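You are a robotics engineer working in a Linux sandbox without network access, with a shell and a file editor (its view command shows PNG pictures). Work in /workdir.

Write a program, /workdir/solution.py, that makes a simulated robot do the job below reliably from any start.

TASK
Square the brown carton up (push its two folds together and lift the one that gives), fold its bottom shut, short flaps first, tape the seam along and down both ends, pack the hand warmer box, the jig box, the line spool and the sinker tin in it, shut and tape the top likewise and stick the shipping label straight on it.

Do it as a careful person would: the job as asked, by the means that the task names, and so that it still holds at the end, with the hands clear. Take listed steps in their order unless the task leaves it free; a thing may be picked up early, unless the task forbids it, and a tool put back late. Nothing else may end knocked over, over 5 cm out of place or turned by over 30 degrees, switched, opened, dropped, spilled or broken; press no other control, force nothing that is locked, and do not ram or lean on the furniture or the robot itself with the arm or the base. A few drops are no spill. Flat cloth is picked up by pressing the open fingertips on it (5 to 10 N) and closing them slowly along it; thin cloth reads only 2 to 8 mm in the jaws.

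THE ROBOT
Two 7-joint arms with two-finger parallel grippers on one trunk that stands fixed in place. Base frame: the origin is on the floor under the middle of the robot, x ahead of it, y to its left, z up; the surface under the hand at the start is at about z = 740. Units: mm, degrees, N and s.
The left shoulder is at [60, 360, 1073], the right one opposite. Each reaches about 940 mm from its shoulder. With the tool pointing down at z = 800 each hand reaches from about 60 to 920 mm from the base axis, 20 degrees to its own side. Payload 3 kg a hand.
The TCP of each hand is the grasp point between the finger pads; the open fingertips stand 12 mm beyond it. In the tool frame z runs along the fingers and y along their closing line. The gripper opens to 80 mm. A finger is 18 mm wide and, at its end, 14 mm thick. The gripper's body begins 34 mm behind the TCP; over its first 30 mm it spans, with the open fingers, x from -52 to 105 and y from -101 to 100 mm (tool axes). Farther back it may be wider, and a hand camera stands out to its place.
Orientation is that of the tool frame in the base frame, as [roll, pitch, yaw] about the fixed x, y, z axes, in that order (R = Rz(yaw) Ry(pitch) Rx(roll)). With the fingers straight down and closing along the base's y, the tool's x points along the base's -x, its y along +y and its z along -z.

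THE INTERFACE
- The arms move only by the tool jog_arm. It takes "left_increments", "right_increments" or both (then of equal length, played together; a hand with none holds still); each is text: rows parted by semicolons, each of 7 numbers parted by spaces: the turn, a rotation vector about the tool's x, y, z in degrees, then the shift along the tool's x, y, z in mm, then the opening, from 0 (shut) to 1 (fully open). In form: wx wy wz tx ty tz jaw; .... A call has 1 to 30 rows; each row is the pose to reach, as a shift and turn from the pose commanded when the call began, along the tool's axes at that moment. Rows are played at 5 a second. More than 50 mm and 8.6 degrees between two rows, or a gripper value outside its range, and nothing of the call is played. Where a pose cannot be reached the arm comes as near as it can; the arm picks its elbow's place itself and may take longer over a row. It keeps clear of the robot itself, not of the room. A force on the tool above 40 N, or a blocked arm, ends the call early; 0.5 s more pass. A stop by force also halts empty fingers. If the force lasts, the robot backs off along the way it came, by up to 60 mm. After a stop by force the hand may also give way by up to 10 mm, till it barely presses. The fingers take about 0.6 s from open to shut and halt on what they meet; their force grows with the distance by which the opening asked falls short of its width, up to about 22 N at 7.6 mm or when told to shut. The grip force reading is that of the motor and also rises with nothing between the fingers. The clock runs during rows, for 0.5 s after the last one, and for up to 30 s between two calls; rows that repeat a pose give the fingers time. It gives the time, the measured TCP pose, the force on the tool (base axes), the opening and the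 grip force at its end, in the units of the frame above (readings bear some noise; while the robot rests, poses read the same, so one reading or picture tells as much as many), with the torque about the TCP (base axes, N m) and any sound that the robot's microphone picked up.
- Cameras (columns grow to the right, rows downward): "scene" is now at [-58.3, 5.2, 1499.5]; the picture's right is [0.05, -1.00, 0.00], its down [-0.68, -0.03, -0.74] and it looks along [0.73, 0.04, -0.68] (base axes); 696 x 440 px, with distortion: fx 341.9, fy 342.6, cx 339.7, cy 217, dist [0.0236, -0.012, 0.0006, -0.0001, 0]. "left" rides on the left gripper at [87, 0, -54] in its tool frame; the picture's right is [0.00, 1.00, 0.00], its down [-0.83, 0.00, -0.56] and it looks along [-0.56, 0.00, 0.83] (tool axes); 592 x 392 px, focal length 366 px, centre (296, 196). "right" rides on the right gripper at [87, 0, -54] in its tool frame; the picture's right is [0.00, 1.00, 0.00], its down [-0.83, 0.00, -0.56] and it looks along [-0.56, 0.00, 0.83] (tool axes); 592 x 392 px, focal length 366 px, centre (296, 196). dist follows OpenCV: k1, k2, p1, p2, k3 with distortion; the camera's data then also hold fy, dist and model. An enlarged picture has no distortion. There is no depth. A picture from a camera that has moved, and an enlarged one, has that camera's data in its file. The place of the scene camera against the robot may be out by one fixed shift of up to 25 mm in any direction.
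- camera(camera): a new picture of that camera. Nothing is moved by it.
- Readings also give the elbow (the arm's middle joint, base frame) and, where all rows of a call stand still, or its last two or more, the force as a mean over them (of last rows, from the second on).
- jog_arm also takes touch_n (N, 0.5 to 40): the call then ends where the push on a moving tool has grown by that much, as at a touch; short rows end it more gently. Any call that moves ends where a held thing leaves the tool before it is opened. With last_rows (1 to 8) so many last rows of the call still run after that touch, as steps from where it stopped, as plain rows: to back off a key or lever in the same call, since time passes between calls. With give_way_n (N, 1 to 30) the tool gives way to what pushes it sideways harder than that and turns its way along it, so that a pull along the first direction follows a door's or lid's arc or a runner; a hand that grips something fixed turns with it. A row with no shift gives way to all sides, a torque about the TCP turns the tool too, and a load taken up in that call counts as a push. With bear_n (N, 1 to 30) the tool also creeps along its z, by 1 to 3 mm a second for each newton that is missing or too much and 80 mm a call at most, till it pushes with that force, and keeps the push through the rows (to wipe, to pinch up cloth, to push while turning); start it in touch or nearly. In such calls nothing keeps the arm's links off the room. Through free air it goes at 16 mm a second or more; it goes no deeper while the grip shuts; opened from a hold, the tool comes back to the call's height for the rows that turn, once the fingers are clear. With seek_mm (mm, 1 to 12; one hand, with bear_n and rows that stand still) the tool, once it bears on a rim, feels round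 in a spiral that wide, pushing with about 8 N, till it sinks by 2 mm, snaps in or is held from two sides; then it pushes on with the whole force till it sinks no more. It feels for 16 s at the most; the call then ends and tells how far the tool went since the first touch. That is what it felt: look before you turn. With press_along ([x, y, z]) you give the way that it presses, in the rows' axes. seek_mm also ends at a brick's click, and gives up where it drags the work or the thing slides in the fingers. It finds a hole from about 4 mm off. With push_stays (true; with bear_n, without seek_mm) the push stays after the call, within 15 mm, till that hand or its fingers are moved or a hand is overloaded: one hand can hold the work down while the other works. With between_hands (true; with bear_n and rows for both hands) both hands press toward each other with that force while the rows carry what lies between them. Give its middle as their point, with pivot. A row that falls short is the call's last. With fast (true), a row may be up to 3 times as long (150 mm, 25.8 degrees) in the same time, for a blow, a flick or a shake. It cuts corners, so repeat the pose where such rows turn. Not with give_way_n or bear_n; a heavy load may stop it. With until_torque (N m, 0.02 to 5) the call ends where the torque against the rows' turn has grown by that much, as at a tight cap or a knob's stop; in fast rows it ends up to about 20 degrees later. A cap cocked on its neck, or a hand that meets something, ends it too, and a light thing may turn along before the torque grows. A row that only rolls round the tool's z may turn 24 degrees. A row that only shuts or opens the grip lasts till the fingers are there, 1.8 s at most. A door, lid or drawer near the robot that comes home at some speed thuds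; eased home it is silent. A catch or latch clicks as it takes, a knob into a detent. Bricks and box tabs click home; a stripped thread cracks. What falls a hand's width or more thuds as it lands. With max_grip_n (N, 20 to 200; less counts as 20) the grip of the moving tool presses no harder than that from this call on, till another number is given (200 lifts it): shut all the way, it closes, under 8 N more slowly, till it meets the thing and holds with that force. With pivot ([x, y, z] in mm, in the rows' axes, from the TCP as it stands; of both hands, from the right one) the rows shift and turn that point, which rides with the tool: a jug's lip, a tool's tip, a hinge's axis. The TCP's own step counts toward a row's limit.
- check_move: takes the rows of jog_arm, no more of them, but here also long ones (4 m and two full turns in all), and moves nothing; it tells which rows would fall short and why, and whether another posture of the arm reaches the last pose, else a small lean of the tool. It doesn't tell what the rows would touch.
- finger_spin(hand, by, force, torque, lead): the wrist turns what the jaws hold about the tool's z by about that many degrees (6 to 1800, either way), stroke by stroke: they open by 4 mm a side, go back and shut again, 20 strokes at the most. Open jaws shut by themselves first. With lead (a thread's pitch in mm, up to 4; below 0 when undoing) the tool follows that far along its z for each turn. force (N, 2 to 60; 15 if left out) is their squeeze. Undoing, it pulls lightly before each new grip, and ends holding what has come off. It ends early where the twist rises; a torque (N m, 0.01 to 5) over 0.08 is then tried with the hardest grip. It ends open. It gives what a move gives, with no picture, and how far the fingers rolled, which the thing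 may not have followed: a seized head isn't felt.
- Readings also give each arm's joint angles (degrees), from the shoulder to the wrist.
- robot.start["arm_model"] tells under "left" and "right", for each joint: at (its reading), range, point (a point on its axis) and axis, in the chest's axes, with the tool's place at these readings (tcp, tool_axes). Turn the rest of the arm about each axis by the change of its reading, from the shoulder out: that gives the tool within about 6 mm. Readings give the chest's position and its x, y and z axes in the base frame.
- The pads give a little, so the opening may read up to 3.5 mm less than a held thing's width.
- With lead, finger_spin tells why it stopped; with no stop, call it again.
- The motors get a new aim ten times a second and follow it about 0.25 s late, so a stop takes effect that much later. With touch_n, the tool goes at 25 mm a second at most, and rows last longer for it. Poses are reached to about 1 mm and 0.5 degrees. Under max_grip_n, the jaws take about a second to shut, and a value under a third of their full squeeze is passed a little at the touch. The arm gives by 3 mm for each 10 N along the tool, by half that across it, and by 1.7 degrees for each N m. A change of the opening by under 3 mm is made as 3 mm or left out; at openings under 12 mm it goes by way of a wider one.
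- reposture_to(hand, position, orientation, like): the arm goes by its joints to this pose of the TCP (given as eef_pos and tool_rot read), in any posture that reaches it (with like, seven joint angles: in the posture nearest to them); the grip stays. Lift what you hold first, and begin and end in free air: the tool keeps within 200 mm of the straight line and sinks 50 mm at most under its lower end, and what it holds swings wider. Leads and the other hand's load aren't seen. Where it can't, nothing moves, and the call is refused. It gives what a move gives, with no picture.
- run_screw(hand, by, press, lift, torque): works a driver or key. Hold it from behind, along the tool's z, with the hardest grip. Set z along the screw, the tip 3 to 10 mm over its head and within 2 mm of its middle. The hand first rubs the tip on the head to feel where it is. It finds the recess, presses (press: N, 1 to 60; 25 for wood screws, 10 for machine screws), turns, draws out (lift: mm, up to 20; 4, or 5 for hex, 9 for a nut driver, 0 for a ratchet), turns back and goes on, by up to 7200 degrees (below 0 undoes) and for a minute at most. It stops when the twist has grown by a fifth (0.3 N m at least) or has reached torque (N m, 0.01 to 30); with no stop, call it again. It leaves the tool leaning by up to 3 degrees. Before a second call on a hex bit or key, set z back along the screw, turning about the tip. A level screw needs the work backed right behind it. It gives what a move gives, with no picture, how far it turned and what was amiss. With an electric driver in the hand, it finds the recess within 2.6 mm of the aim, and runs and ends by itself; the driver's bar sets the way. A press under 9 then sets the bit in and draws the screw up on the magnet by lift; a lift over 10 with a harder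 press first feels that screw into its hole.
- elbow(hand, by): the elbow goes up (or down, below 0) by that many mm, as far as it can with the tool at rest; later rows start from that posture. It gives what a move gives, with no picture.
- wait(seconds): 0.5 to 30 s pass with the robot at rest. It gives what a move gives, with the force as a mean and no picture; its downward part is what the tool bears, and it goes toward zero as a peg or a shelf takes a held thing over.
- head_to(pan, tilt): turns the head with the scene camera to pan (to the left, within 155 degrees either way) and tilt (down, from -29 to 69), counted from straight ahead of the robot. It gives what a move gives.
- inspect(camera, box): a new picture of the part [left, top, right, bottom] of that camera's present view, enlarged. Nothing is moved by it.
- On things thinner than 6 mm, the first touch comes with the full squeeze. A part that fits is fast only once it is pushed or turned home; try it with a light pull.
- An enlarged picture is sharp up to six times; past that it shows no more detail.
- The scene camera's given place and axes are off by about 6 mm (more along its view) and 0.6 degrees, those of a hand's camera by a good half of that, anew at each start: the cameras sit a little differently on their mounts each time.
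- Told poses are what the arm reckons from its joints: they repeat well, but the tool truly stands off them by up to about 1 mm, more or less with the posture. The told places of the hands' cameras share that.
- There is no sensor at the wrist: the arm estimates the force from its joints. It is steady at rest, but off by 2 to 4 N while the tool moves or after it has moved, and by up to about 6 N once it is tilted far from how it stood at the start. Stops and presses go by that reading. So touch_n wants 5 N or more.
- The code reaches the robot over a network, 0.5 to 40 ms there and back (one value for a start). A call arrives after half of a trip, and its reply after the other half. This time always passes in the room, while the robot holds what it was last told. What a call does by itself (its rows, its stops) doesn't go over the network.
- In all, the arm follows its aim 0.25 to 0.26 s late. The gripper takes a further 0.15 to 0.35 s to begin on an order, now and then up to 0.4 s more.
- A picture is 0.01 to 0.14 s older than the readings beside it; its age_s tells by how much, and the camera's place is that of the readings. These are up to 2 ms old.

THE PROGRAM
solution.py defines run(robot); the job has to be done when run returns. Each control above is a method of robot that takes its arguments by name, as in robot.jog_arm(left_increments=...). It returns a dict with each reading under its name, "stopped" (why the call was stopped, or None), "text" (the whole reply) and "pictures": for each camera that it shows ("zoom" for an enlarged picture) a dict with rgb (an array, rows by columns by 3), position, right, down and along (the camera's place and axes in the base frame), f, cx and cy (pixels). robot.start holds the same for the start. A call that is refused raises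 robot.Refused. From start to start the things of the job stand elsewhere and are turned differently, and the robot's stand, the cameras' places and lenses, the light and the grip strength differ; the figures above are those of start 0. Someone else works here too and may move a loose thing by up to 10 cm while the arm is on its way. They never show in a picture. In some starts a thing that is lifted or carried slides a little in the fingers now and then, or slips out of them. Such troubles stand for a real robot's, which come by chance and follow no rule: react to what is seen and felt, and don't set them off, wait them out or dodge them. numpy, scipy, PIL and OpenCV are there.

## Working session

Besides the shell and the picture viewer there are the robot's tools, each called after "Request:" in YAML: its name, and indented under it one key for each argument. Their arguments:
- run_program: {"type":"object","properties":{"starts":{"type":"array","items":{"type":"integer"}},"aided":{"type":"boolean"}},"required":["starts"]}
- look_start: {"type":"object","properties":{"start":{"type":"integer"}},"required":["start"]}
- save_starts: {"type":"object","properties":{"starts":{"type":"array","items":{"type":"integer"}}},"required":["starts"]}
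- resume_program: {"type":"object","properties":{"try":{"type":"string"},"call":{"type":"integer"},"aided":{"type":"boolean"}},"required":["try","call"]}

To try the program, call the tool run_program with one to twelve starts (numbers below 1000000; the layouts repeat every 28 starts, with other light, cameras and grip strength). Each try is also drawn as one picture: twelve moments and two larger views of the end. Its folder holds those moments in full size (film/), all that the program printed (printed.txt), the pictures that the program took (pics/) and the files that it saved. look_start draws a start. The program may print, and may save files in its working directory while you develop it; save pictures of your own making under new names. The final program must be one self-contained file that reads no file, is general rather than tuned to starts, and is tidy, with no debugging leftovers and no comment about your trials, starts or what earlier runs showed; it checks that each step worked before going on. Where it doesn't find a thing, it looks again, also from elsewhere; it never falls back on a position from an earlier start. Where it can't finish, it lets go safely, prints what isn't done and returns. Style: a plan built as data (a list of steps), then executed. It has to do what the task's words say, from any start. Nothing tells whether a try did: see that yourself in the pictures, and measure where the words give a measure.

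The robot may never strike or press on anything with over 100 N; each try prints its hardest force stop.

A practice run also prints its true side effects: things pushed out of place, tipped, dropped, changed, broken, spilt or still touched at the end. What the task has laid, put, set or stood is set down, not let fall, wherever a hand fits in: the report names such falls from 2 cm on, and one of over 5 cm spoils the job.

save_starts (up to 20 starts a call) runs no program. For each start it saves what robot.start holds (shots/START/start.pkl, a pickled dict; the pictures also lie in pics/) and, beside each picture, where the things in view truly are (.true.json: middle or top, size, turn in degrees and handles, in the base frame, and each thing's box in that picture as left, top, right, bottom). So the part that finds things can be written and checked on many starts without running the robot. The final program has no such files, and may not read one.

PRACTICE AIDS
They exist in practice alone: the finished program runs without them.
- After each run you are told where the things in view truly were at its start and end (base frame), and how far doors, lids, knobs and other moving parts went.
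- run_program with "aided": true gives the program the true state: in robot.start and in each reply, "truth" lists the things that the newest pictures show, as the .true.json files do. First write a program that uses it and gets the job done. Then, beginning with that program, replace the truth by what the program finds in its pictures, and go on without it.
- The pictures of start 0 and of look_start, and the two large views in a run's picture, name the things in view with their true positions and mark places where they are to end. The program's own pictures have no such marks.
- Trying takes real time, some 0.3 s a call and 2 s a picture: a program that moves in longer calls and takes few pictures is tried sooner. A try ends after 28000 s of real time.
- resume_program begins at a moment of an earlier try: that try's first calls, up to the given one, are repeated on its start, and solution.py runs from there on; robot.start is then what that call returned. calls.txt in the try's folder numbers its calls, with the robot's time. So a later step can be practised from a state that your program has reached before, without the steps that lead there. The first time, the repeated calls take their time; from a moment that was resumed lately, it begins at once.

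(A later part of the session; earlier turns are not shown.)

```bash
cd /workdir; ls; wc -l src/*.py; cat mk.sh; cat src/a_core.py
```

```text
dev
ksearch.py
lay.py
mk.sh
mont.py
pics
runs
shots
solution.py
src
start0
tab.py
util.py
   581 src/a_core.py
   404 src/b_things.py
   335 src/c_seeing.py
   195 src/d_job.py
   439 src/e_work.py
    26 src/x1.py
    33 src/x2.py
    23 src/x3.py
     8 src/x4.py
    28 src/x5.py
    47 src/z_aid.py
    49 src/z_run.py
  2168 total
#!/bin/bash
# mk.sh LAST TRIES [run step]
cd /workdir
R=None; [ -n "$3" ] && R="'$(ls -d /workdir/runs/$3*)/state$4.pkl'"
{ cat src/a_core.py src/b_things.py src/c_seeing.py src/d_job.py src/e_work.py src/z_aid.py src/z_run.py; echo "LAST=$1; TRIES=$2; RESUME=$R"; } > solution.py
python -c "import ast;ast.parse(open('solution.py').read())"
"""Square up, tape, pack, shut and label a carton with a two-armed robot.

Units are mm, degrees and N, in the robot's base frame. The job is the list PLAN at the end.
"""
import copy
import itertools
import math
from typing import NamedTuple

import cv2
import numpy as np
from scipy.optimize import least_squares, minimize
from scipy.spatial.transform import Rotation

# ---------------------------------------------------------------- geometry

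X, Y, Z = np.eye(3)
HANDS = ("left", "right")
TABLE = 740.0


class Trouble(Exception):
    """A step did not go as it should."""


def vec(*values):
    return np.array(values, float)


def unit(v):
    return np.asarray(v, float) / np.linalg.norm(v)


def sind(angle):
    return math.sin(math.radians(angle))


def cosd(angle):
    return math.cos(math.radians(angle))


def wrap(angle, period=360.0):
    return (angle + period / 2) % period - period / 2


def heading(angle):
    return vec(cosd(angle), sind(angle), 0)


def bearing(v):
    return math.degrees(math.atan2(v[1], v[0]))


def rot(axis, angle):
    return Rotation.from_rotvec(unit(axis) * math.radians(angle)).as_matrix()


def rots(axis, radians):
    return Rotation.from_rotvec(np.outer(radians, axis)).as_matrix()


def angle_between(first, second):
    return math.degrees(Rotation.from_matrix(first.T @ second).magnitude())


def frame(z, x=None, y=None):
    """Axes with the given z and with x (or y) as near as can be to the given one."""
    z = unit(z)
    x = unit(np.cross(y, z) if x is None else x - z * (x @ z))
    return np.column_stack([x, np.cross(z, x), z])


DOWN = frame(-Z, y=Y)


class Pose(NamedTuple):
    """A tool pose; a jaw of None keeps the opening."""
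    p: np.ndarray
    R: np.ndarray
    jaw: float = None

    def moved(self, shift):
        return self._replace(p=self.p + shift)

    def raised(self, height):
        return self.moved(Z * height)

    def backed(self, distance):
        return self.moved(-self.R[:, 2] * distance)

    def opened(self, jaw):
        return self._replace(jaw=jaw)


class Box(NamedTuple):
    centre: np.ndarray
    R: np.ndarray
    half: np.ndarray

    def distance(self, points):
        beyond = np.abs((points - self.centre) @ self.R) - self.half
        return np.linalg.norm(np.maximum(beyond, 0), axis=-1)

    def corners(self):
        signs = np.array(list(itertools.product((-1, 1), repeat=3)))
        return self.centre + (signs * self.half) @ self.R.T


def standing_box(xy, yaw, length, width, height):
    return Box(vec(xy[0], xy[1], TABLE + height / 2), rot(Z, yaw), vec(length, width, height) / 2)


CAMERA = Pose(vec(87, 0, -54), frame(vec(-0.562, 0, 0.827), x=Y))


def look_pose(target, yaw, distance=400.0, slant=15.0):
    """The hand's pose from which its camera looks at a point."""
    axes = frame(heading(yaw) * sind(slant) - Z * cosd(slant), x=heading(yaw + 90))
    R = axes @ CAMERA.R.T
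    return Pose(target - axes[:, 2] * distance - R @ CAMERA.p, R)


def between(start, end, step, turn):
    """Poses from start (left out) to end, at most step and turn apart."""
    spin = Rotation.from_matrix(start.R.T @ end.R).as_rotvec()
    count = max(1, math.ceil(np.linalg.norm(end.p - start.p) / step),
                math.ceil(math.degrees(np.linalg.norm(spin)) / turn))
    jaw = start.jaw if end.jaw is None else end.jaw
    return [Pose(start.p + (end.p - start.p) * k,
                 start.R @ Rotation.from_rotvec(spin * k).as_matrix(), jaw)
            for k in np.arange(1, count + 1) / count]


# ---------------------------------------------------------------- the arms as a model

LIMITS = np.array([[-164, 164], [-99, 99], [-164, 164], [6, 174],
                   [-164, 164], [-33, 179], [-209, 119]], float)


def rod(start, end, radius):
    """A row of balls (x, y, z, radius)."""
    count = int(math.dist(start, end) / radius) + 2
    return np.column_stack([np.linspace(start, end, count), np.full(count, radius)])


LINK_BALLS = [
    rod((0, 0, 120), (0, 0, 316), 65),
    np.vstack([rod((0, -50, 0), (0, 50, 0), 62), rod((-82.5, 0, 60), (-82.5, 0, 270), 56)]),
    np.vstack([rod((0, 0, -110), (0, 0, 0), 62), rod((0, -40, 0), (0, 40, 0), 52)]),
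    np.vstack([rod((0, 0, 0), (-88, 0, 0), 52), rod((-88, 0, -35), (-88, 0, 55), 48)])]
LINK_COUNT = sum(map(len, LINK_BALLS))


def hand_balls(jaw):
    side = 40 * jaw + 7
    return np.vstack([
        rod((0, -80, -55), (0, 80, -55), 23), rod((0, -75, -85), (0, 75, -85), 26),
        rod((30, 0, -70), (88, 0, -64), 19), rod((-36, 0, -58), (-36, 0, -70), 18),
        rod((0, side, -30), (0, side, 3), 10), rod((0, -side, -30), (0, -side, 3), 10)])


def placed(balls, p, R):
    return np.column_stack([p + balls[:, :3] @ R.T, balls[:, 3]])


class Arm:
    """Kinematics of one arm; joint angles come in rows of seven."""

    def __init__(self, hand):
        self.side = 1 if hand == "right" else -1
        self.signs = vec(self.side, 1, self.side, 1, self.side, 1, self.side)
        self.shoulder = vec(60, -360 * self.side, 1073)

    def chain(self, joints):
        """Frames of the upper arm, the forearm, the two wrist links and the tool."""
        q = np.radians(np.atleast_2d(joints)) * self.signs
        shoulder = np.tile(self.shoulder, (len(q), 1))
        upper = rots(Z, q[:, 0]) @ rots(Y, q[:, 1]) @ rots(Z, q[:, 2])
        elbow = shoulder + upper @ vec(82.5, 0, 316)
        fore = upper @ rots(Y, q[:, 3])
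        wrist = elbow + fore @ vec(-82.5, 0, 384)
        rolled = fore @ rots(Z, q[:, 4])
        bent = rolled @ rots(Y, q[:, 5])
        return [(shoulder, upper), (elbow, fore), (wrist, rolled), (wrist, bent),
                (wrist + bent @ vec(-88, 0, 207), bent @ rots(Z, q[:, 6]))]

    def tool(self, joints):
        p, R = self.chain(joints)[-1]
        return Pose(p[0], R[0])

    def balls(self, joints, tool_balls):
        """Centres (postures x balls x 3) and radii of balls that cover the arm."""
        parts = LINK_BALLS + [tool_balls]
        centres = [p[:, None] + part[:, :3] @ R.transpose(0, 2, 1)
                   for (p, R), part in zip(self.chain(joints), parts)]
        return np.concatenate(centres, 1), np.concatenate([part[:, 3] for part in parts])

    def ease(self, joints):
        """Degrees left to a joint limit, a stretched arm, a straight wrist or a low elbow."""
        q = np.atleast_2d(joints)
        (shoulder, _), (elbow, _), (wrist, _) = self.chain(q)[:3]
        along = wrist - shoulder
        along /= np.linalg.norm(along, axis=1)[:, None]
        out, up = elbow - shoulder, Z - along * along[:, 2:]
        swivel = np.degrees(np.arctan2((np.cross(up, out) * along).sum(1), (up * out).sum(1)))
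        swivel *= self.side
        return np.min([np.minimum(q - LIMITS[:, 0], LIMITS[:, 1] - q).min(1), q[:, 3] - 30,
                       q[:, 5] * 1.3 + 2, (95 - swivel) * 0.6, (swivel + 65) * 0.6], axis=0)

    def postures(self, pose, step=3):
        """All the joint angles that reach a pose, in steps of the last joint."""
        q7 = np.radians(np.arange(*LIMITS[6], step)) * self.side
        bent = pose.R @ rots(Z, -q7)
        reach = pose.p - bent @ vec(-88, 0, 207) - self.shoulder
        a, b = math.hypot(82.5, 316), math.hypot(82.5, 384)
        with np.errstate(invalid="ignore"):
            q4 = np.arccos(((reach ** 2).sum(1) - a * a - b * b) / (2 * a * b))
            q4 += math.atan2(82.5, 316) + math.atan2(82.5, 384)
            across = 82.5 * np.cos(q4) - 316 * np.sin(q4) - 82.5
            ahead = 82.5 * np.sin(q4) + 316 * np.cos(q4) + 384
            seen = np.einsum("nji,nj->ni", bent, reach)
            q5 = np.arcsin(-seen[:, 1] / across)
        keep = np.tile(np.flatnonzero(np.isfinite(q5)), 2)
        if not len(keep):
            return np.zeros((0, 7))
        q5 = np.where(np.arange(len(keep)) < len(keep) / 2, q5[keep], np.pi - q5[keep])
        q4, q7, seen = q4[keep], q7[keep], seen[keep]
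        q6 = np.arctan2(across[keep] * np.cos(q5), ahead[keep]) - np.arctan2(seen[:, 0], seen[:, 2])
        upper = bent[keep] @ rots(Y, -q6) @ rots(Z, -q5) @ rots(Y, -q4)
        q1 = np.arctan2(upper[:, 1, 2], upper[:, 0, 2])
        q2 = np.arccos(np.clip(upper[:, 2, 2], -1, 1))
        q3 = np.arctan2(upper[:, 2, 1], -upper[:, 2, 0])
        back = np.abs(q1) > np.pi / 2
        q = np.degrees([q1 + np.pi * back, np.where(back, -q2, q2), q3 + np.pi * back, q4, q5, q6])
        q = np.column_stack([wrap(q.T), np.degrees(q7)]) * self.signs
        return q[self.ease(q) > 0]

    def follow(self, joints, poses):
        """Tracks (postures x poses x 7) of least joint motion through poses, and their misses."""
        q = np.array(np.atleast_2d(joints), float)
        tracks, miss = [q], np.zeros(len(q))
        for start, end in zip(poses, poses[1:]):
            for pose in between(start, end, 20, 5) + [end]:
                (shoulder, upper), (elbow, fore), (wrist, rolled), (_, bent), (p, R) = self.chain(q)
                turn = np.radians(q[:, 0]) * self.side
                axes = np.stack([np.tile(Z, (len(q), 1)),
                                 np.column_stack([-np.sin(turn), np.cos(turn), 0 * turn]),
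                                 upper[:, :, 2], fore[:, :, 1], fore[:, :, 2], rolled[:, :, 1],
                                 bent[:, :, 2]], 1) * self.signs[:, None]
                levers = p[:, None] - np.stack([shoulder] * 3 + [elbow, wrist, wrist, p], 1)
                jac = np.concatenate([np.cross(axes, levers) / 300, axes], 2)
                spin = Rotation.from_matrix(pose.R @ R.transpose(0, 2, 1)).as_rotvec()
                error = np.concatenate([(pose.p - p) / 300, spin], 1)
                normal = jac.transpose(0, 2, 1) @ jac + 1e-3 * np.eye(6)
                q = q + np.degrees(jac @ np.linalg.solve(normal, error[..., None]))[..., 0]
            miss = np.maximum(miss, np.abs(error).max(1) * 300)
            tracks.append(q)
        return np.stack(tracks, 1), miss


ARMS = {hand: Arm(hand) for hand in HANDS}
ROOM = [Box(vec(-90, 0, 1000), np.eye(3), vec(130, 150, 620)),
        Box(vec(1400, 0, 1200), np.eye(3), vec(270, 2000, 800)),
        Box(vec(900, 1030, 500), np.eye(3), vec(500, 500, 450)),
        Box(vec(900, -1500, 500), np.eye(3), vec(500, 500, 450))]


def other(hand):
    return HANDS[hand == "left"]


def clearances(centres, radii, boxes):
    """Gaps (... x obstacles) from sets of balls to the table and to each box."""
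    gaps = [centres[..., 2] - TABLE] + [box.distance(centres) for box in boxes]
    return np.stack([(gap - radii).min(-1) for gap in gaps], -1)


def gap_to(balls, boxes):
    return min(((box.distance(balls[:, :3]) - balls[:, 3]).min() for box in boxes), default=math.inf)


def ball_gap(first, first_radii, second, second_radii):
    squares = ((first ** 2).sum(-1)[..., None] + (second ** 2).sum(-1)[..., None, :]
               - 2 * first @ np.swapaxes(second, -1, -2))
    return (np.sqrt(np.maximum(squares, 0)) - first_radii[:, None] - second_radii).min((-1, -2))


def joint_line(start, end, step=3.0):
    return np.linspace(start, end, int(np.abs(end - start).max() / step) + 2)


def search_path(start, goal, free, rng):
    """A list of postures joined by free lines in joint space, or None."""
    trees = [([start], [None]), ([goal], [None])]

    def grow(tree, target, reach):
        nodes, parents = tree
        near = int(np.linalg.norm(np.array(nodes) - target, axis=1).argmin())
        way = target - nodes[near]
        node = nodes[near] + way * min(1, reach / max(np.abs(way).max(), 1e-9))
        if not free(nodes[near], node):
            return False
        nodes.append(node)
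        parents.append(near)
        return True

    def branch(tree):
        index, way = len(tree[0]) - 1, []
        while index is not None:
            way.append(tree[0][index])
            index = tree[1][index]
        return way

    for attempt in range(1500):
        grown, joined = trees[attempt % 2], trees[1 - attempt % 2]
        target = start + (goal - start) * rng.random() + rng.normal(0, 15 + attempt / 25, 7)
        target = np.clip(target, LIMITS[:, 0] + 8, LIMITS[:, 1] - 8)
        if grow(grown, target, 40) and grow(joined, grown[0][-1], 400):
            way = branch(trees[0])[::-1] + branch(trees[1])[1:]
            break
    else:
        return None
    short = [start]
    while len(way) > 1:
        way = way[next(k for k in range(len(way) - 1, 0, -1) if k == 1 or free(way[0], way[k])):]
        short.append(way[0])
    return short


# ---------------------------------------------------------------- moving the robot

class Mover:
    """Plays poses on the robot, and plans postures and free paths among known obstacles."""

    def __init__(self, robot):
        self.robot = robot
        self.last = robot.start
        self.heard = []
        self.obstacles = {}
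        self.load = dict.fromkeys(HANDS)
        self.aim = {hand: self.measured(hand).opened(min(1.0, self.gap(hand) / 80)) for hand in HANDS}
        self.rng = np.random.default_rng(0)

    def measured(self, hand):
        R = Rotation.from_euler("xyz", self.last[hand + "_tool_rot"], degrees=True).as_matrix()
        return Pose(vec(*self.last[hand + "_eef_pos"]), R)

    def joints(self, hand):
        return vec(*self.last[hand + "_joint angles"])

    def force(self, hand):
        return vec(*self.last[hand + "_contact_force"])

    def gap(self, hand):
        return self.last[hand + "_finger_gap"]

    def note(self, reply):
        self.last = reply
        self.heard += [line for line in reply["text"].split("\n") if line.startswith("heard")]

    def settle(self, hands):
        for hand in hands:
            self.aim[hand] = self.measured(hand).opened(self.aim[hand].jaw)

    def wait(self, seconds):
        self.note(self.robot.wait(seconds=seconds))

    def move(self, step=45, turn=8, touch=None, **ways):
        """Moves hands through their poses, in step with each other; True if a touch ended it."""
        rows = {hand: [] for hand in ways}
        reached = {hand: self.aim[hand] for hand in ways}
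        for poses in zip(*ways.values()):
            legs = {hand: between(reached[hand], pose, step, turn) for hand, pose in zip(ways, poses)}
            count = max(map(len, legs.values()))
            for hand, leg in legs.items():
                rows[hand] += leg + leg[-1:] * (count - len(leg))
                reached[hand] = leg[-1]
        for first in range(0, len(rows[next(iter(ways))]), 30):
            if self.play({hand: way[first:first + 30] for hand, way in rows.items()}, touch):
                return True
        return False

    def play(self, rows, touch):
        request = {} if touch is None else {"touch_n": touch}
        for hand, way in rows.items():
            p, R, _ = self.aim[hand]
            numbers = [[*Rotation.from_matrix(R.T @ row.R).as_rotvec(degrees=True),
                        *R.T @ (row.p - p), row.jaw] for row in way]
            request[hand + "_increments"] = "; ".join(
                " ".join("%.3f" % number for number in row) for row in numbers)
        self.note(self.robot.jog_arm(**request))
        for hand, way in rows.items():
            self.aim[hand] = way[-1]
        stopped = self.last["stopped"]
        if stopped and "as much as was asked" in stopped:
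            self.settle(rows)
            return True
        if stopped:
            self.settle(HANDS if "limit" in stopped else rows)
            raise Trouble(stopped.split("(the")[0])
        for hand in rows:
            slack = 8 + 0.6 * np.linalg.norm(self.force(hand))
            measured = self.measured(hand)
            if (np.linalg.norm(measured.p - self.aim[hand].p) > slack
                    or angle_between(measured.R, self.aim[hand].R) > 6):
                self.settle([hand])
                raise Trouble("the %s hand fell short of its pose" % hand)
        return False

    def shift(self, hand, by, **options):
        return self.move(**{hand: [self.aim[hand].moved(by)]}, **options)

    def grip(self, **jaws):
        """Sets openings and gives the fingers their time."""
        if any(self.aim[hand].jaw != jaw for hand, jaw in jaws.items()):
            self.move(**{hand: [self.aim[hand].opened(jaw)] * 4 for hand, jaw in jaws.items()})

    def boxes(self, ignore=()):
        return ROOM + [box for name, boxes in self.obstacles.items() if name not in ignore
                       for box in boxes]

    def tool_balls(self, hand, jaw=None):
        balls = hand_balls(self.aim[hand].jaw if jaw is None else jaw)
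        return balls if self.load[hand] is None else np.vstack([balls, self.load[hand]])

    def body(self, hand, joints=None):
        joints = self.joints(hand) if joints is None else joints
        return ARMS[hand].balls(joints, self.tool_balls(hand))

    def tracks(self, hand, poses, keep=8):
        """The best few joint tracks through poses, as (worth, margin, track)."""
        arm = ARMS[hand]
        starts = arm.postures(poses[0])
        if not len(starts):
            return []
        tracks, miss = arm.follow(starts, poses)
        flat = tracks.reshape(-1, 7)
        centres, radii = arm.balls(flat, hand_balls(0))
        room = clearances(centres[:, :LINK_COUNT], radii[:LINK_COUNT], self.boxes()).min(-1)
        margin = np.minimum(arm.ease(flat), room - 5).reshape(len(starts), -1).min(1)
        margin -= np.maximum(miss - 3, 0) * 5
        worth = (np.minimum(margin, 22) + 0.15 * margin
                 - 0.025 * np.abs(starts - self.joints(hand)).max(1))
        return [(worth[k], margin[k], tracks[k]) for k in np.argsort(-worth)[:keep]]

    def choose(self, **ways):
        """Margin and first postures for hands that are to pass through their poses together."""
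        options = {hand: self.tracks(hand, poses, 14) for hand, poses in ways.items()}
        bodies = {hand: [self.body(hand, track) for _, _, track in found]
                  for hand, found in options.items()}
        best = (-math.inf, -math.inf, None)
        for picks in itertools.product(*(range(len(found)) for found in options.values())):
            chosen = {hand: options[hand][k] for hand, k in zip(ways, picks)}
            worth = sum(option[0] for option in chosen.values())
            margin = min(option[1] for option in chosen.values())
            if len(ways) == 2:
                (first, first_radii), (second, second_radii) = (
                    bodies[hand][k] for hand, k in zip(ways, picks))
                links = slice(LINK_COUNT)
                apart = min(ball_gap(first[:, links], first_radii[links], second, second_radii).min(),
                            ball_gap(first, first_radii, second[:, links], second_radii[links]).min())
                apart -= 35
                worth, margin = worth + min(apart, 25), min(margin, apart)
            if worth > best[0]:
                best = (worth, margin, {hand: option[2][0] for hand, option in chosen.items()})
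        return best[1:]

    def path(self, hand, goal):
        """A short free path to a posture, or None."""
        start, boxes = self.joints(hand), self.boxes()
        others, other_radii = self.body(other(hand))

        def gaps(joints):
            centres, radii = self.body(hand, joints)
            apart = ball_gap(centres, radii, others[0], other_radii) - 30
            ahead = centres[:, LINK_COUNT:, 0].min(1) - 150
            return np.column_stack([clearances(centres, radii, boxes), apart, ahead])

        ends = gaps([start, goal])
        need = np.minimum(ends, 45) - 3

        def free(first, second):
            line = joint_line(first, second)
            away = np.stack([np.abs(line - end).max(1) for end in (start, goal)])
            allowed = np.minimum(need[:, None] + 0.7 * np.maximum(away - 6, 0)[..., None], 42)
            return bool((gaps(line) >= allowed.min(0)).all())

        def length(way):
            joints = np.vstack([joint_line(a, b) for a, b in zip(way, way[1:])])
            tool = ARMS[hand].chain(joints)[-1][0]
            return 10 * len(joints) + np.linalg.norm(np.diff(tool, axis=0), axis=1).sum()

        if ends[1, -2] < -12:
            return None
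        if free(start, goal):
            return [start, goal]
        ways = [search_path(start, goal, free, self.rng) for _ in range(4)]
        return min((way for way in ways if way), key=length, default=None)

    def travel(self, hand, goal):
        """Takes an arm to a posture through free air; False if there is no way."""
        for _ in range(3):
            way = self.path(hand, goal)
            if way is None:
                return False
            try:
                for first, second in zip(way, way[1:]):
                    for joints in joint_line(first, second, 50)[1:]:
                        self.reposture(hand, joints)
                return True
            except self.robot.Refused:
                continue
        return False

    def reposture(self, hand, joints):
        pose = ARMS[hand].tool(joints)
        self.note(self.robot.reposture_to(
            hand=hand, position=pose.p.tolist(), like=joints.tolist(),
            orientation=Rotation.from_matrix(pose.R).as_euler("xyz", degrees=True).tolist()))
        self.aim[hand] = pose.opened(self.aim[hand].jaw)
        if self.last["stopped"]:
            self.settle([hand])
            raise Trouble(self.last["stopped"].split("(the")[0])

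    def park(self, *hands):
        """Takes arms out to their own sides, clear of the head's view, their cameras on the work."""
        for hand in hands + hands[:-1]:
            pose = look_pose(vec(620, -40, 820), 70 * ARMS[hand].side, 680, 54)
            if np.linalg.norm(self.aim[hand].p - pose.p) > 5:
                self.travel(hand, self.choose(**{hand: [pose]})[1][hand])

    def begin(self, **ways):
        """Brings hands to their first poses, in postures from which the others can be reached."""
        margin, postures = self.choose(**ways)
        if margin < -8:
            raise Trouble("the poses are out of reach")
        self.grip(**{hand: poses[0].jaw for hand, poses in ways.items() if poses[0].jaw is not None})
        for hand, goal in postures.items():
            if not self.travel(hand, goal):
                self.park(other(hand))
                if not self.travel(hand, goal):
                    raise Trouble("there is no free way for the %s hand" % hand)
        for hand, poses in ways.items():
            if np.linalg.norm(self.aim[hand].p - poses[0].p) > 1:
                if not self.travel(hand, postures[hand]):
                    raise Trouble("there is no free way for the %s hand" % hand)

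    def perform(self, script, ready=False):
        """Plays a script: a list of dicts, each the arguments of a move, or a wait."""
        if not ready:
            self.begin(**outline(script))
            script = script[1:]
        for line in script:
            if "wait" in line:
                self.wait(line["wait"])
            else:
                self.move(**line)


def outline(script):
    """A few poses of each hand that stand for a script; its first line holds the first poses."""
    ways = {hand: list(poses) for hand, poses in script[0].items()}
    for line in script[1:]:
        count = max(len(line.get(hand, ())) for hand in HANDS)
        for k in sorted({round(k) for k in np.linspace(0, count - 1, 2 + count // 4)} if count else ()):
            for hand, way in ways.items():
                way.append(line[hand][k] if hand in line else way[-1])
    return ways


def sweep(script):
    """The balls that the hands pass through in a script."""
    return np.vstack([placed(hand_balls(pose.jaw), pose.p, pose.R)
                      for line in script for hand in HANDS for pose in line.get(hand, ())])


def footprint(box):
    """Low balls that cover the ground under a box."""
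    spans = [np.linspace(-half, half, int(half / 12) + 2) for half in box.half[:2] - 10]
    points = box.centre + np.array(list(itertools.product(*spans, [0]))) @ box.R.T
    return np.column_stack([points[:, :2], np.tile((TABLE + 15, 14), (len(points), 1))])
```

```bash
cd /workdir; cat src/b_things.py
```

```text
# ---------------------------------------------------------------- the things and their sizes

HALF_LENGTH, HALF_WIDTH = 103.5, 78.5
LONG_CREASE, SHORT_CREASE, FLAP = 51.0, 47.0, 76.0
LYING, INVERTED, UPRIGHT = TABLE + 78.5, TABLE + 126.0, TABLE + 54.0
LABEL_HEIGHT, LABEL_LENGTH, LABEL_WIDTH = TABLE + 75.0, 114.0, 76.0
LABEL_FREE, LABEL_OFFSET = 98.0, 30.0


class Spot(NamedTuple):
    """Where a thing is: its middle and its turn about the vertical."""
    p: np.ndarray
    yaw: float

    @property
    def along(self):
        return heading(self.yaw)

    @property
    def across(self):
        return heading(self.yaw - 90)

    def at(self, along=0.0, across=0.0, up=0.0):
        return self.p + self.along * along + self.across * across + Z * up

    def level(self, z):
        return self._replace(p=vec(self.p[0], self.p[1], z))

    def toward(self, end, share):
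        return Spot(self.p + (end.p - self.p) * share, self.yaw + (end.yaw - self.yaw) * share)


class Item(NamedTuple):
    length: float
    width: float
    height: float
    round: bool
    colour: str
    row: int


# The items are packed in two rows, each of a box and a round thing.
ITEMS = {"hand warmer box": Item(80, 52, 34, False, "orange", 0),
         "jig box": Item(85, 50, 26, False, "green", 1),
         "line spool": Item(54, 54, 24, True, "yellow", 0),
         "sinker tin": Item(49, 49, 28, True, "red", 1)}
GRIP_DEPTH = 12.0

# The tape gun's frame: x from the handle to the roller, z along the roller's axis.
ROLLER, ROLLER_RADIUS = vec(141.5, -50.5, 0), 12.0
GUN_GRASP = Pose(vec(-48, -18, 8), frame(vec(sind(32), 0, -cosd(32)), y=-Y))
GUN_BALLS = np.vstack([rod((-140, -18, 0), (-20, -18, 0), 19), rod((100, -28, 0), ROLLER, 22),
                       [(37 + 28 * cosd(a), 7.5 + 28 * sind(a), 0, 30) for a in range(0, 360, 45)]])


def gun_boxes(gun):
    parts = [(-87, -18, 0, 134, 24, 46), (120, -35, 0, 68, 56, 58)]
    parts += [(37, 7.5, turn, 102, 44, 58) for turn in (0, 45, 90, 135)]
    return [standing_box(gun.at(x, -y), gun.yaw + turn, *size) for x, y, turn, *size in parts]


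def feeder_boxes(feeder):
    return [standing_box(feeder.p, feeder.yaw, 118, 120, 75)]


def label_boxes(label):
    return [Box(label.p, rot(Z, label.yaw), vec(LABEL_LENGTH, LABEL_WIDTH, 2) / 2)]


def item_boxes(item, spot):
    if item.round:
        return [standing_box(spot.p, yaw, item.length * 0.92, item.width * 0.4, item.height)
                for yaw in (0, 45, 90, 135)]
    return [standing_box(spot.p, spot.yaw, item.length, item.width, item.height)]


def flat_box(flat):
    return standing_box(flat.at(-75), flat.yaw, 354, 254, 12)


def lying_box(carton):
    return standing_box(carton.p, carton.yaw, 207, 254, 157)


def carton_box(carton, flaps=FLAP, spread=0.0):
    height = carton.p[2] + LONG_CREASE + flaps - TABLE
    return standing_box(carton.p, carton.yaw, 207 + 2 * spread, 157 + 2 * spread, height)


# ---------------------------------------------------------------- scripts of poses

def together(pairs, **options):
    left, right = zip(*pairs)
    return dict(left=list(left), right=list(right), **options)


def fold_block(flat, offset, lean, back=0.0, up=0.0):
    """The left fingertips on the table against the flat carton's left fold."""
    R = frame(-Z * cosd(lean) - flat.along * sind(lean), x=flat.along)
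    tip = flat.at(102 + back, offset, 4 + up + 18 * (sind(lean) - sind(12)))
    return Pose(tip - R @ vec(-9, 0, 12), R, 0.75)


def fold_lift(flat, offset, angle, back=0.0, up=0.0):
    """The right hand's outer pad on the right fold, as that swings up about its crease."""
    R = frame(-Z * cosd(10) + flat.along * sind(10), y=flat.along)
    lower = np.interp(angle, [15, 30, 55, 75, 90], [0, 4, 7, 12, 14])
    tip = flat.at(-100 - 150 * cosd(angle) - back, offset, 9.2 + 150 * sind(angle) - lower + up)
    return Pose(tip - R @ vec(0, -40, 12), R, 1.0)


def approach_folds(flat, offset, first):
    def both(up):
        return fold_block(flat, offset, 12, 8, up), fold_lift(flat, offset, first, 10, up)
    return [together([both(110)]), together([both(15)]), together([both(0)], step=6),
            dict(left=[fold_block(flat, offset, 12)], step=4)]


def raise_fold(flat, pushed, offset, first):
    """Swings the walls past square and holds them, so that they stay square when let go."""
    def both(angle):
        lean = np.interp(angle, [30, 70], [12, 25])
        return (fold_block(flat, offset, lean, max(0, angle - 78) * 1.3, max(0, angle - 95) * 3),
                lift(angle))

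    def lift(angle, **options):
        return fold_lift(pushed, offset, angle, **options)
    return [together([both(a) for a in np.linspace(first, first + 12, 9)]),
            together([both(a) for a in np.linspace(first + 12, 105, 17)[1:]]),
            dict(left=[fold_block(flat, offset, 25, 130, 200)]),
            dict(right=[lift(a) for a in np.linspace(105, 138, 6)]), dict(wait=25),
            dict(right=[lift(a) for a in np.linspace(138, 80, 10)] + [lift(80, back=10, up=70)])]


def stand_script(start, end):
    """Pinches the upper long flap of the lying carton and stands it with that end up."""
    def held(share, up, jaw=0.0):
        carton, pitch = start.toward(end, share), 90 * share
        out = -carton.across * cosd(pitch) + Z * sind(pitch)
        side = carton.across * sind(pitch) + Z * cosd(pitch)
        R = frame(-out * cosd(20) - carton.along * sind(20), x=-carton.along)
        crease = carton.p + side * 76.75 + out * LONG_CREASE + Z * up
        sag = rot(carton.along, 3 * share)
        return Pose(crease + sag @ out * 60, sag @ R, jaw)
    near = held(0, 0, 0.5)
    swing = [held(s, 40 + 30 * math.sin(math.pi * s)) for s in np.linspace(0, 1, 16)]
    return [dict(right=[near.moved(Z * 40 - start.across * 70)]),
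            dict(right=[near.moved(-start.across * 45), near], step=15),
            dict(right=[held(0, 0)] * 4), dict(right=[held(0, 40)], step=8), dict(right=swing),
            dict(right=[held(1, 12)], step=10), dict(right=[held(1, -1)], step=3),
            dict(right=[held(1, -1, 0.4)] * 4), dict(right=[held(1, 70, 0.4)])]


def tumble_script(start, end):
    """Takes the inverted carton between the fingertips of both hands and lays it on its side."""
    def both(share, half, up=0.0):
        carton = start.toward(end, share)._replace(yaw=start.toward(end, min(1, 2 * share)).yaw)
        roll = rot(carton.along, 90 * share)
        middle = carton.p + roll @ (Z * 15 - carton.across * 35) + Z * up
        lean = roll @ (carton.across * sind(65) - Z * cosd(65))
        poses = []
        for push, tilt in ((-carton.along, 2), (carton.along, 11)):
            R = frame(push * cosd(tilt) + lean * sind(tilt), x=-lean)
            poses.append(Pose(middle - push * half - R @ vec(9, 0, 12), R, 0.4))
        return poses
    swing = [both(s, 98, 15 + 50 * math.sin(math.pi * s)) for s in np.linspace(0, 1, 16)]
    return [together([both(0, 145, 40)]), together([both(0, 130)]), together([both(0, 110)], step=8),
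            together([both(0, 98)], step=3), together([both(0, 98, 15)], step=8), together(swing),
            together([both(1, 98)], step=4), together([both(1, 115)], step=5),
            together([both(1, 145, 30), both(1, 150, 130)])]


def on_flap(crease, inward, angle, radius, R, gap):
    """Open jaws with the inner finger on the outside of a flap; angles count inward."""
    edge = inward * sind(angle) + Z * cosd(angle)
    normal = Z * sind(angle) - inward * cosd(angle)
    inner = R[:, 1] * np.sign(R[:, 1] @ inward)
    reach = np.interp(angle, [-40, -10], [16, 0])
    lowest = min((R @ vec(x, 0, 12 - reach) + inner * y) @ normal for x in (-9, 9) for y in (40, 54))
    tip = R[:, 2] * (12 - reach) + inner * (40 + 14 * np.clip(0.5 - 2.5 * (inner @ normal), 0, 1))
    radius = np.interp(angle, [-25, 0], [FLAP, radius])
    sideways = np.cross(edge, normal)
    return Pose(crease + edge * (radius - tip @ edge) + normal * (3.5 + gap - lowest)
                - sideways * (tip @ sideways), R, 1.0)


def short_flaps_script(carton, first=0.0):
    """Folds the short flaps well past flat and holds them, so that they spring back to flat."""
    def both(angle, gap=0.0, up=0.0):
        lean = np.interp(angle, [-40, 0, 60, 100, 145], [12, 20, 25, 22, 6])
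        return [on_flap(carton.at(100 * side, 0, SHORT_CREASE + up), -carton.along * side, angle,
                        np.interp(angle, [0, 90], [44, 42]),
                        frame(-carton.along * side * sind(lean) - Z * cosd(lean), y=carton.along), gap)
                for side in (1, -1)]
    return [together([both(first, 20, 70)]),
            together([both(first, 15)] + [both(a) for a in np.arange(first - 6, 151, 6)]),
            dict(wait=20),
            together([both(a) for a in np.linspace(150, 75, 8)] + [both(75, 20, 80)])]


def leaning_apart(carton, side, lean=30.0):
    """Tool axes over a long flap; the two hands lean away from each other along the seam."""
    down = -carton.across * side * sind(10) - Z * cosd(10)
    return frame(down * cosd(lean) - carton.along * side * sind(lean), x=carton.along * side)


def long_flaps_script(carton, first=0.0):
    """Folds the long flaps, the far one with the left hand."""
    def both(angle, gap=0.0, up=0.0):
        return [on_flap(carton.at(2 * side, 75 * side, LONG_CREASE + up), -carton.across * side, angle,
                        np.interp(angle, [0, 90], [56, 50]), leaning_apart(carton, side), gap)
                for side in (1, -1)]
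    return [together([both(first, 20, 70)]),
            together([both(first, 15)] + [both(a) for a in np.linspace(first - 6, 94, 26)]),
            dict(wait=25),
            together([both(a) for a in np.linspace(94, 45, 6)] + [both(45, 20, 70)])]


def spread_script(carton, long, most):
    """Bends a pair of flaps outward from inside, so that a hand can reach down between them."""
    def both(angle, gap=0.0, up=0.0):
        poses = []
        for side in (1, -1):
            if long:
                out, R = carton.across * side, leaning_apart(carton, side, 37)
                apart = np.interp(angle, [0, 15, 30], [4, 1, -2])
                crease = carton.at(apart * side, 75 * side, LONG_CREASE + up)
            else:
                out, crease = carton.along * side, carton.at(100 * side, 0, SHORT_CREASE + up)
                R = frame(-Z * cosd(12) - out * sind(12), x=out)
            edge, normal = out * sind(angle) + Z * cosd(angle), Z * sind(angle) - out * cosd(angle)
            lowest = min((R @ vec(x, y, 0)) @ normal for x in (-9, 9) for y in (-14, 14))
            poses.append(Pose(crease + edge * 56 + normal * (gap - lowest) - R[:, 2] * 12, R, 0.0))
        return poses
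    return [together([both(0, 10, 70)]), together([both(0, 10)], step=20),
            together([both(a) for a in np.linspace(-5, most, 16)]), dict(wait=12),
            together([both(a) for a in np.linspace(most, 20, 6)] + [both(20, 0, 90)])]


def top_press(carton, along, across, R, jaw, up=0.0):
    """The lowest corner of the fingertips at a place on the shut carton."""
    lowest = min((R @ vec(x, y, 0))[2] for x in (-9, 9) for y in (-14, 14))
    return Pose(carton.at(along, across, 53 + up - lowest) - R[:, 2] * 12, R, jaw)


def seam_hold(carton, up):
    """Open jaws across the seam, a finger on each long flap."""
    R = frame(-Z * cosd(16) - carton.along * sind(16), x=carton.along)
    return top_press(carton, 62, 0, R, 0.6, up)


def side_hold(carton, up):
    """Shut fingers on the far long flap, beside the roller's track."""
    down = (-Z * cosd(30) - carton.along * sind(30)) * cosd(34) - carton.across * sind(34)
    return top_press(carton, 65, 57, frame(down, x=carton.across), 0.0, up)


def gun_pose(carton, grasp, along, up, lean, push=(0.0, 0.0)):
    """The hand's pose for a place of the roller's axis over the seam, pressed on by push."""
    R = frame(np.cross(Z, carton.along), x=carton.along * sind(lean) - Z * cosd(lean))
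    lever = R @ (ROLLER - grasp.p)
    force = carton.along * push[0] + Z * push[1]
    give = force * 0.22 + np.cross(np.cross(lever, force), lever) * 2.97e-5
    return Pose(carton.at(along, 0, 53 + up) - lever + give, R @ grasp.R, 0.0)


END, TAIL, FIRST_LEAN, LAST_LEAN = HALF_LENGTH + ROLLER_RADIUS, -48.0, -5.0, -62.0


def tape_start_script(carton, grasp):
    def gun(*place):
        return gun_pose(carton, grasp, *place)
    return [dict(left=[seam_hold(carton, 90)], right=[gun(-END - 45, TAIL + 20, FIRST_LEAN)]),
            dict(left=[seam_hold(carton, 10)], step=15), dict(left=[seam_hold(carton, -6)], step=4),
            dict(right=[gun(-END - 18, TAIL, FIRST_LEAN)], step=20),
            dict(right=[gun(-END, TAIL, FIRST_LEAN, (6, 0))], step=4)]


def tape_run_script(carton, grasp):
    """Rolls up one end, along the seam and down the other end, then tips the blade in."""
    def gun(*place):
        return gun_pose(carton, grasp, *place)

    def corner(side, angle, lean):
        out = side * sind(angle), cosd(angle)
        return gun(side * HALF_LENGTH + ROLLER_RADIUS * out[0], ROLLER_RADIUS * out[1], lean,
                   (-3.5 * out[0], -3.5 * out[1]))
    first = [gun(-END, z, FIRST_LEAN, (5, 0)) for z in np.linspace(TAIL, -4, 8)]
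    first += [corner(-1, a, FIRST_LEAN) for a in np.linspace(90, 0, 7)]
    first += [gun(s, ROLLER_RADIUS, FIRST_LEAN, (0, -8)) for s in np.linspace(-98, -50, 8)]
    seam = [gun(s, ROLLER_RADIUS, np.interp(s, [-50, 100], [FIRST_LEAN, LAST_LEAN]), (0, -7))
            for s in np.linspace(-50, 100, 22)]
    last = [corner(1, a, LAST_LEAN) for a in np.linspace(0, 90, 7)]
    last += [gun(END, z, LAST_LEAN, (-8, 0)) for z in np.linspace(-5, TAIL, 8)]
    return [dict(right=first),
            dict(left=[seam_hold(carton, 25)], step=10), dict(left=[side_hold(carton, 25)]),
            dict(left=[side_hold(carton, 8)], step=8), dict(left=[side_hold(carton, -9)], step=3),
            dict(right=seam), dict(right=last),
            dict(right=[gun(END, TAIL, lean, (-4, 0)) for lean in (-52, -44, -38)], turn=2),
            dict(right=[gun(END + 35, TAIL, -45)], step=5),
            dict(left=[side_hold(carton, 30).moved(carton.across * 10),
                       side_hold(carton, 130).moved(carton.across * 70)])]


def gun_load(grasp):
    return placed(GUN_BALLS, -grasp.R.T @ grasp.p, grasp.R.T)


def gun_grasp_pose(gun, grasp):
    R = rot(Z, gun.yaw)
    return Pose(gun.p + R @ grasp.p, R @ grasp.R)


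def slide_script(start, end, lean):
    """Takes the standing carton by its ends and slides it over the table."""
    def both(share, half, up=0.0):
        carton, poses = start.toward(end, share), []
        for side in (1, -1):
            inward = -carton.along * side
            R = frame(inward * sind(lean) - Z * cosd(lean), x=Z if lean > 60 else -Z)
            corner = vec(9 * np.sign(R[:, 0] @ inward), 0, 12)
            poses.append(Pose(carton.at(half * side, 0, 20 + up) - R @ corner, R, 0.75))
        return poses
    return [together([both(0, 150, 110)]), together([both(0, 135)]), together([both(0, 112)], step=8),
            together([both(0, 100.5)], step=3), together([both(s, 100.5) for s in (0.5, 1)], step=8, turn=3),
            together([both(1, 120)], step=6), together([both(1, 150, 20), both(1, 160, 130)])]


def item_grasp(item, spot, turn, roll):
    """The hand over an item, closing across it, with the fingertips a little below its top."""
    R = rot(Z, spot.yaw + turn) @ rot(X, roll) @ DOWN
    return Pose(spot.at(up=item.height / 2 - GRIP_DEPTH) - R[:, 2] * 12, R, min(1.0, (item.width + 24) / 80))


def item_load(item):
    reach, z = (item.length - item.width) / 2, item.height / 2 - GRIP_DEPTH + 12
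    return rod((-reach, 0, z), (reach, 0, z), item.width / 2 + 6)


def packing_pose(carton, item):
    """The hand, turned along the carton's diagonal and leaning, as it lets go of an item."""
    along, left, yaw, pitch, roll, fall = (8, 39, -60, 20, 16, 26) if item.round else (48, -12, 116, 22, -18, 28)
    place = carton._replace(yaw=carton.yaw + 180 * item.row)
    R = rot(Z, place.yaw + yaw) @ rot(X, roll) @ rot(Y, pitch) @ DOWN
    middle = place.at(along, -left, item.height / 2 + fall - SHORT_CREASE)
    return Pose(middle - R[:, 2] * (item.height / 2 - GRIP_DEPTH + 12), R, 0.0)


def packing_script(carton, item):
    pose = packing_pose(carton, item)
    return [dict(left=[pose.raised(150)]), dict(left=[pose.raised(40)], step=20), dict(left=[pose], step=3, touch=7)]


def label_pose(tip, ahead, tilt, side, jaw):
    """The hand with one finger over and one under the label's end; side tells where its camera is."""
    R = frame(ahead * cosd(tilt) - Z * sind(tilt), x=np.cross(Z, ahead) * side)
    return Pose(tip - R[:, 2] * 12, R, jaw)


def peel_script(label, side):
    """Pinches the end of the label that stands out of the feeder and peels it off upward."""
    near = label_pose(label.at(15 - LABEL_LENGTH / 2, 0, 4), label.along, 44, side, 0.35)
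    pinch = zip((5, 10, 14, 18, 22, 25, 26, 26), (0.35, 0.3, 0.2, 0.1, 0, 0, 0, 0))
    shut = near.opened(0.0)
    return [dict(left=[near.backed(60).raised(50)]), dict(left=[near.backed(20)], step=20),
            dict(left=[near], step=5), dict(left=[near.raised(up).opened(jaw) for up, jaw in pinch]),
            dict(left=[shut.moved(label.along * 10 + Z * 60)], step=5),
            dict(left=[shut.moved(label.along * -20 + Z * 200)], step=10)]


def label_laid(carton, side, slope):
    """The hand with the label's free end on the carton and the label at a slope."""
    end = carton.at(-LABEL_LENGTH / 2, LABEL_OFFSET, 53)
    tip = end + (carton.along * cosd(slope) + Z * sind(slope)) * LABEL_FREE
    return label_pose(tip, -carton.along, 38, side, 0.0)


def dab(carton, along, up, jaw):
    R = frame(carton.along * sind(20) - Z * cosd(20), x=-carton.along)
    return top_press(carton, along, LABEL_OFFSET, R, jaw, up)


def lay_script(carton, side):
    """Sets the label's free end down, lowers the rest, and holds it there while the fingers let go."""
    low = label_laid(carton, side, 20)
    return [dict(left=[label_laid(carton, side, 47).raised(60)], right=[dab(carton, -110, 110, 0.45)]),
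            dict(left=[label_laid(carton, side, 47).raised(6)], step=10),
            dict(left=[label_laid(carton, side, 47).raised(-2)], step=2),
            dict(left=[label_laid(carton, side, slope) for slope in np.linspace(44, 20, 9)]),
            dict(right=[dab(carton, -42, 25, 0.45)], step=25), dict(right=[dab(carton, -42, -3, 0.45)], step=4),
            dict(left=[low.opened(0.3)] * 4), dict(left=[low.opened(0.3).moved(carton.along * 40)], step=4),
            dict(left=[low.opened(0.3).moved(carton.along * 140 + Z * 120)])]


def dab_script(carton):
    """Presses the label on, place by place from its fast end; wiping would drag the carton along."""
    script = [dict(right=[dab(carton, -42, 14, 0.45)])]
    for jaw, places in ((0.45, (-25, -8, 9, 26, 42, 52)), (0.0, (52, 35, 18, 0, -18, -35, -52)), (0.45, (-52,))):
        script.append(dict(right=[dab(carton, places[0], 14, jaw)] * 4))
        script.append(dict(right=[dab(carton, along, up, jaw) for along in places
                                  for up in (14, 4, -3, -3, -3, 14)]))
    return script + [dict(right=[dab(carton, -60, 120, 0.45)])]
```

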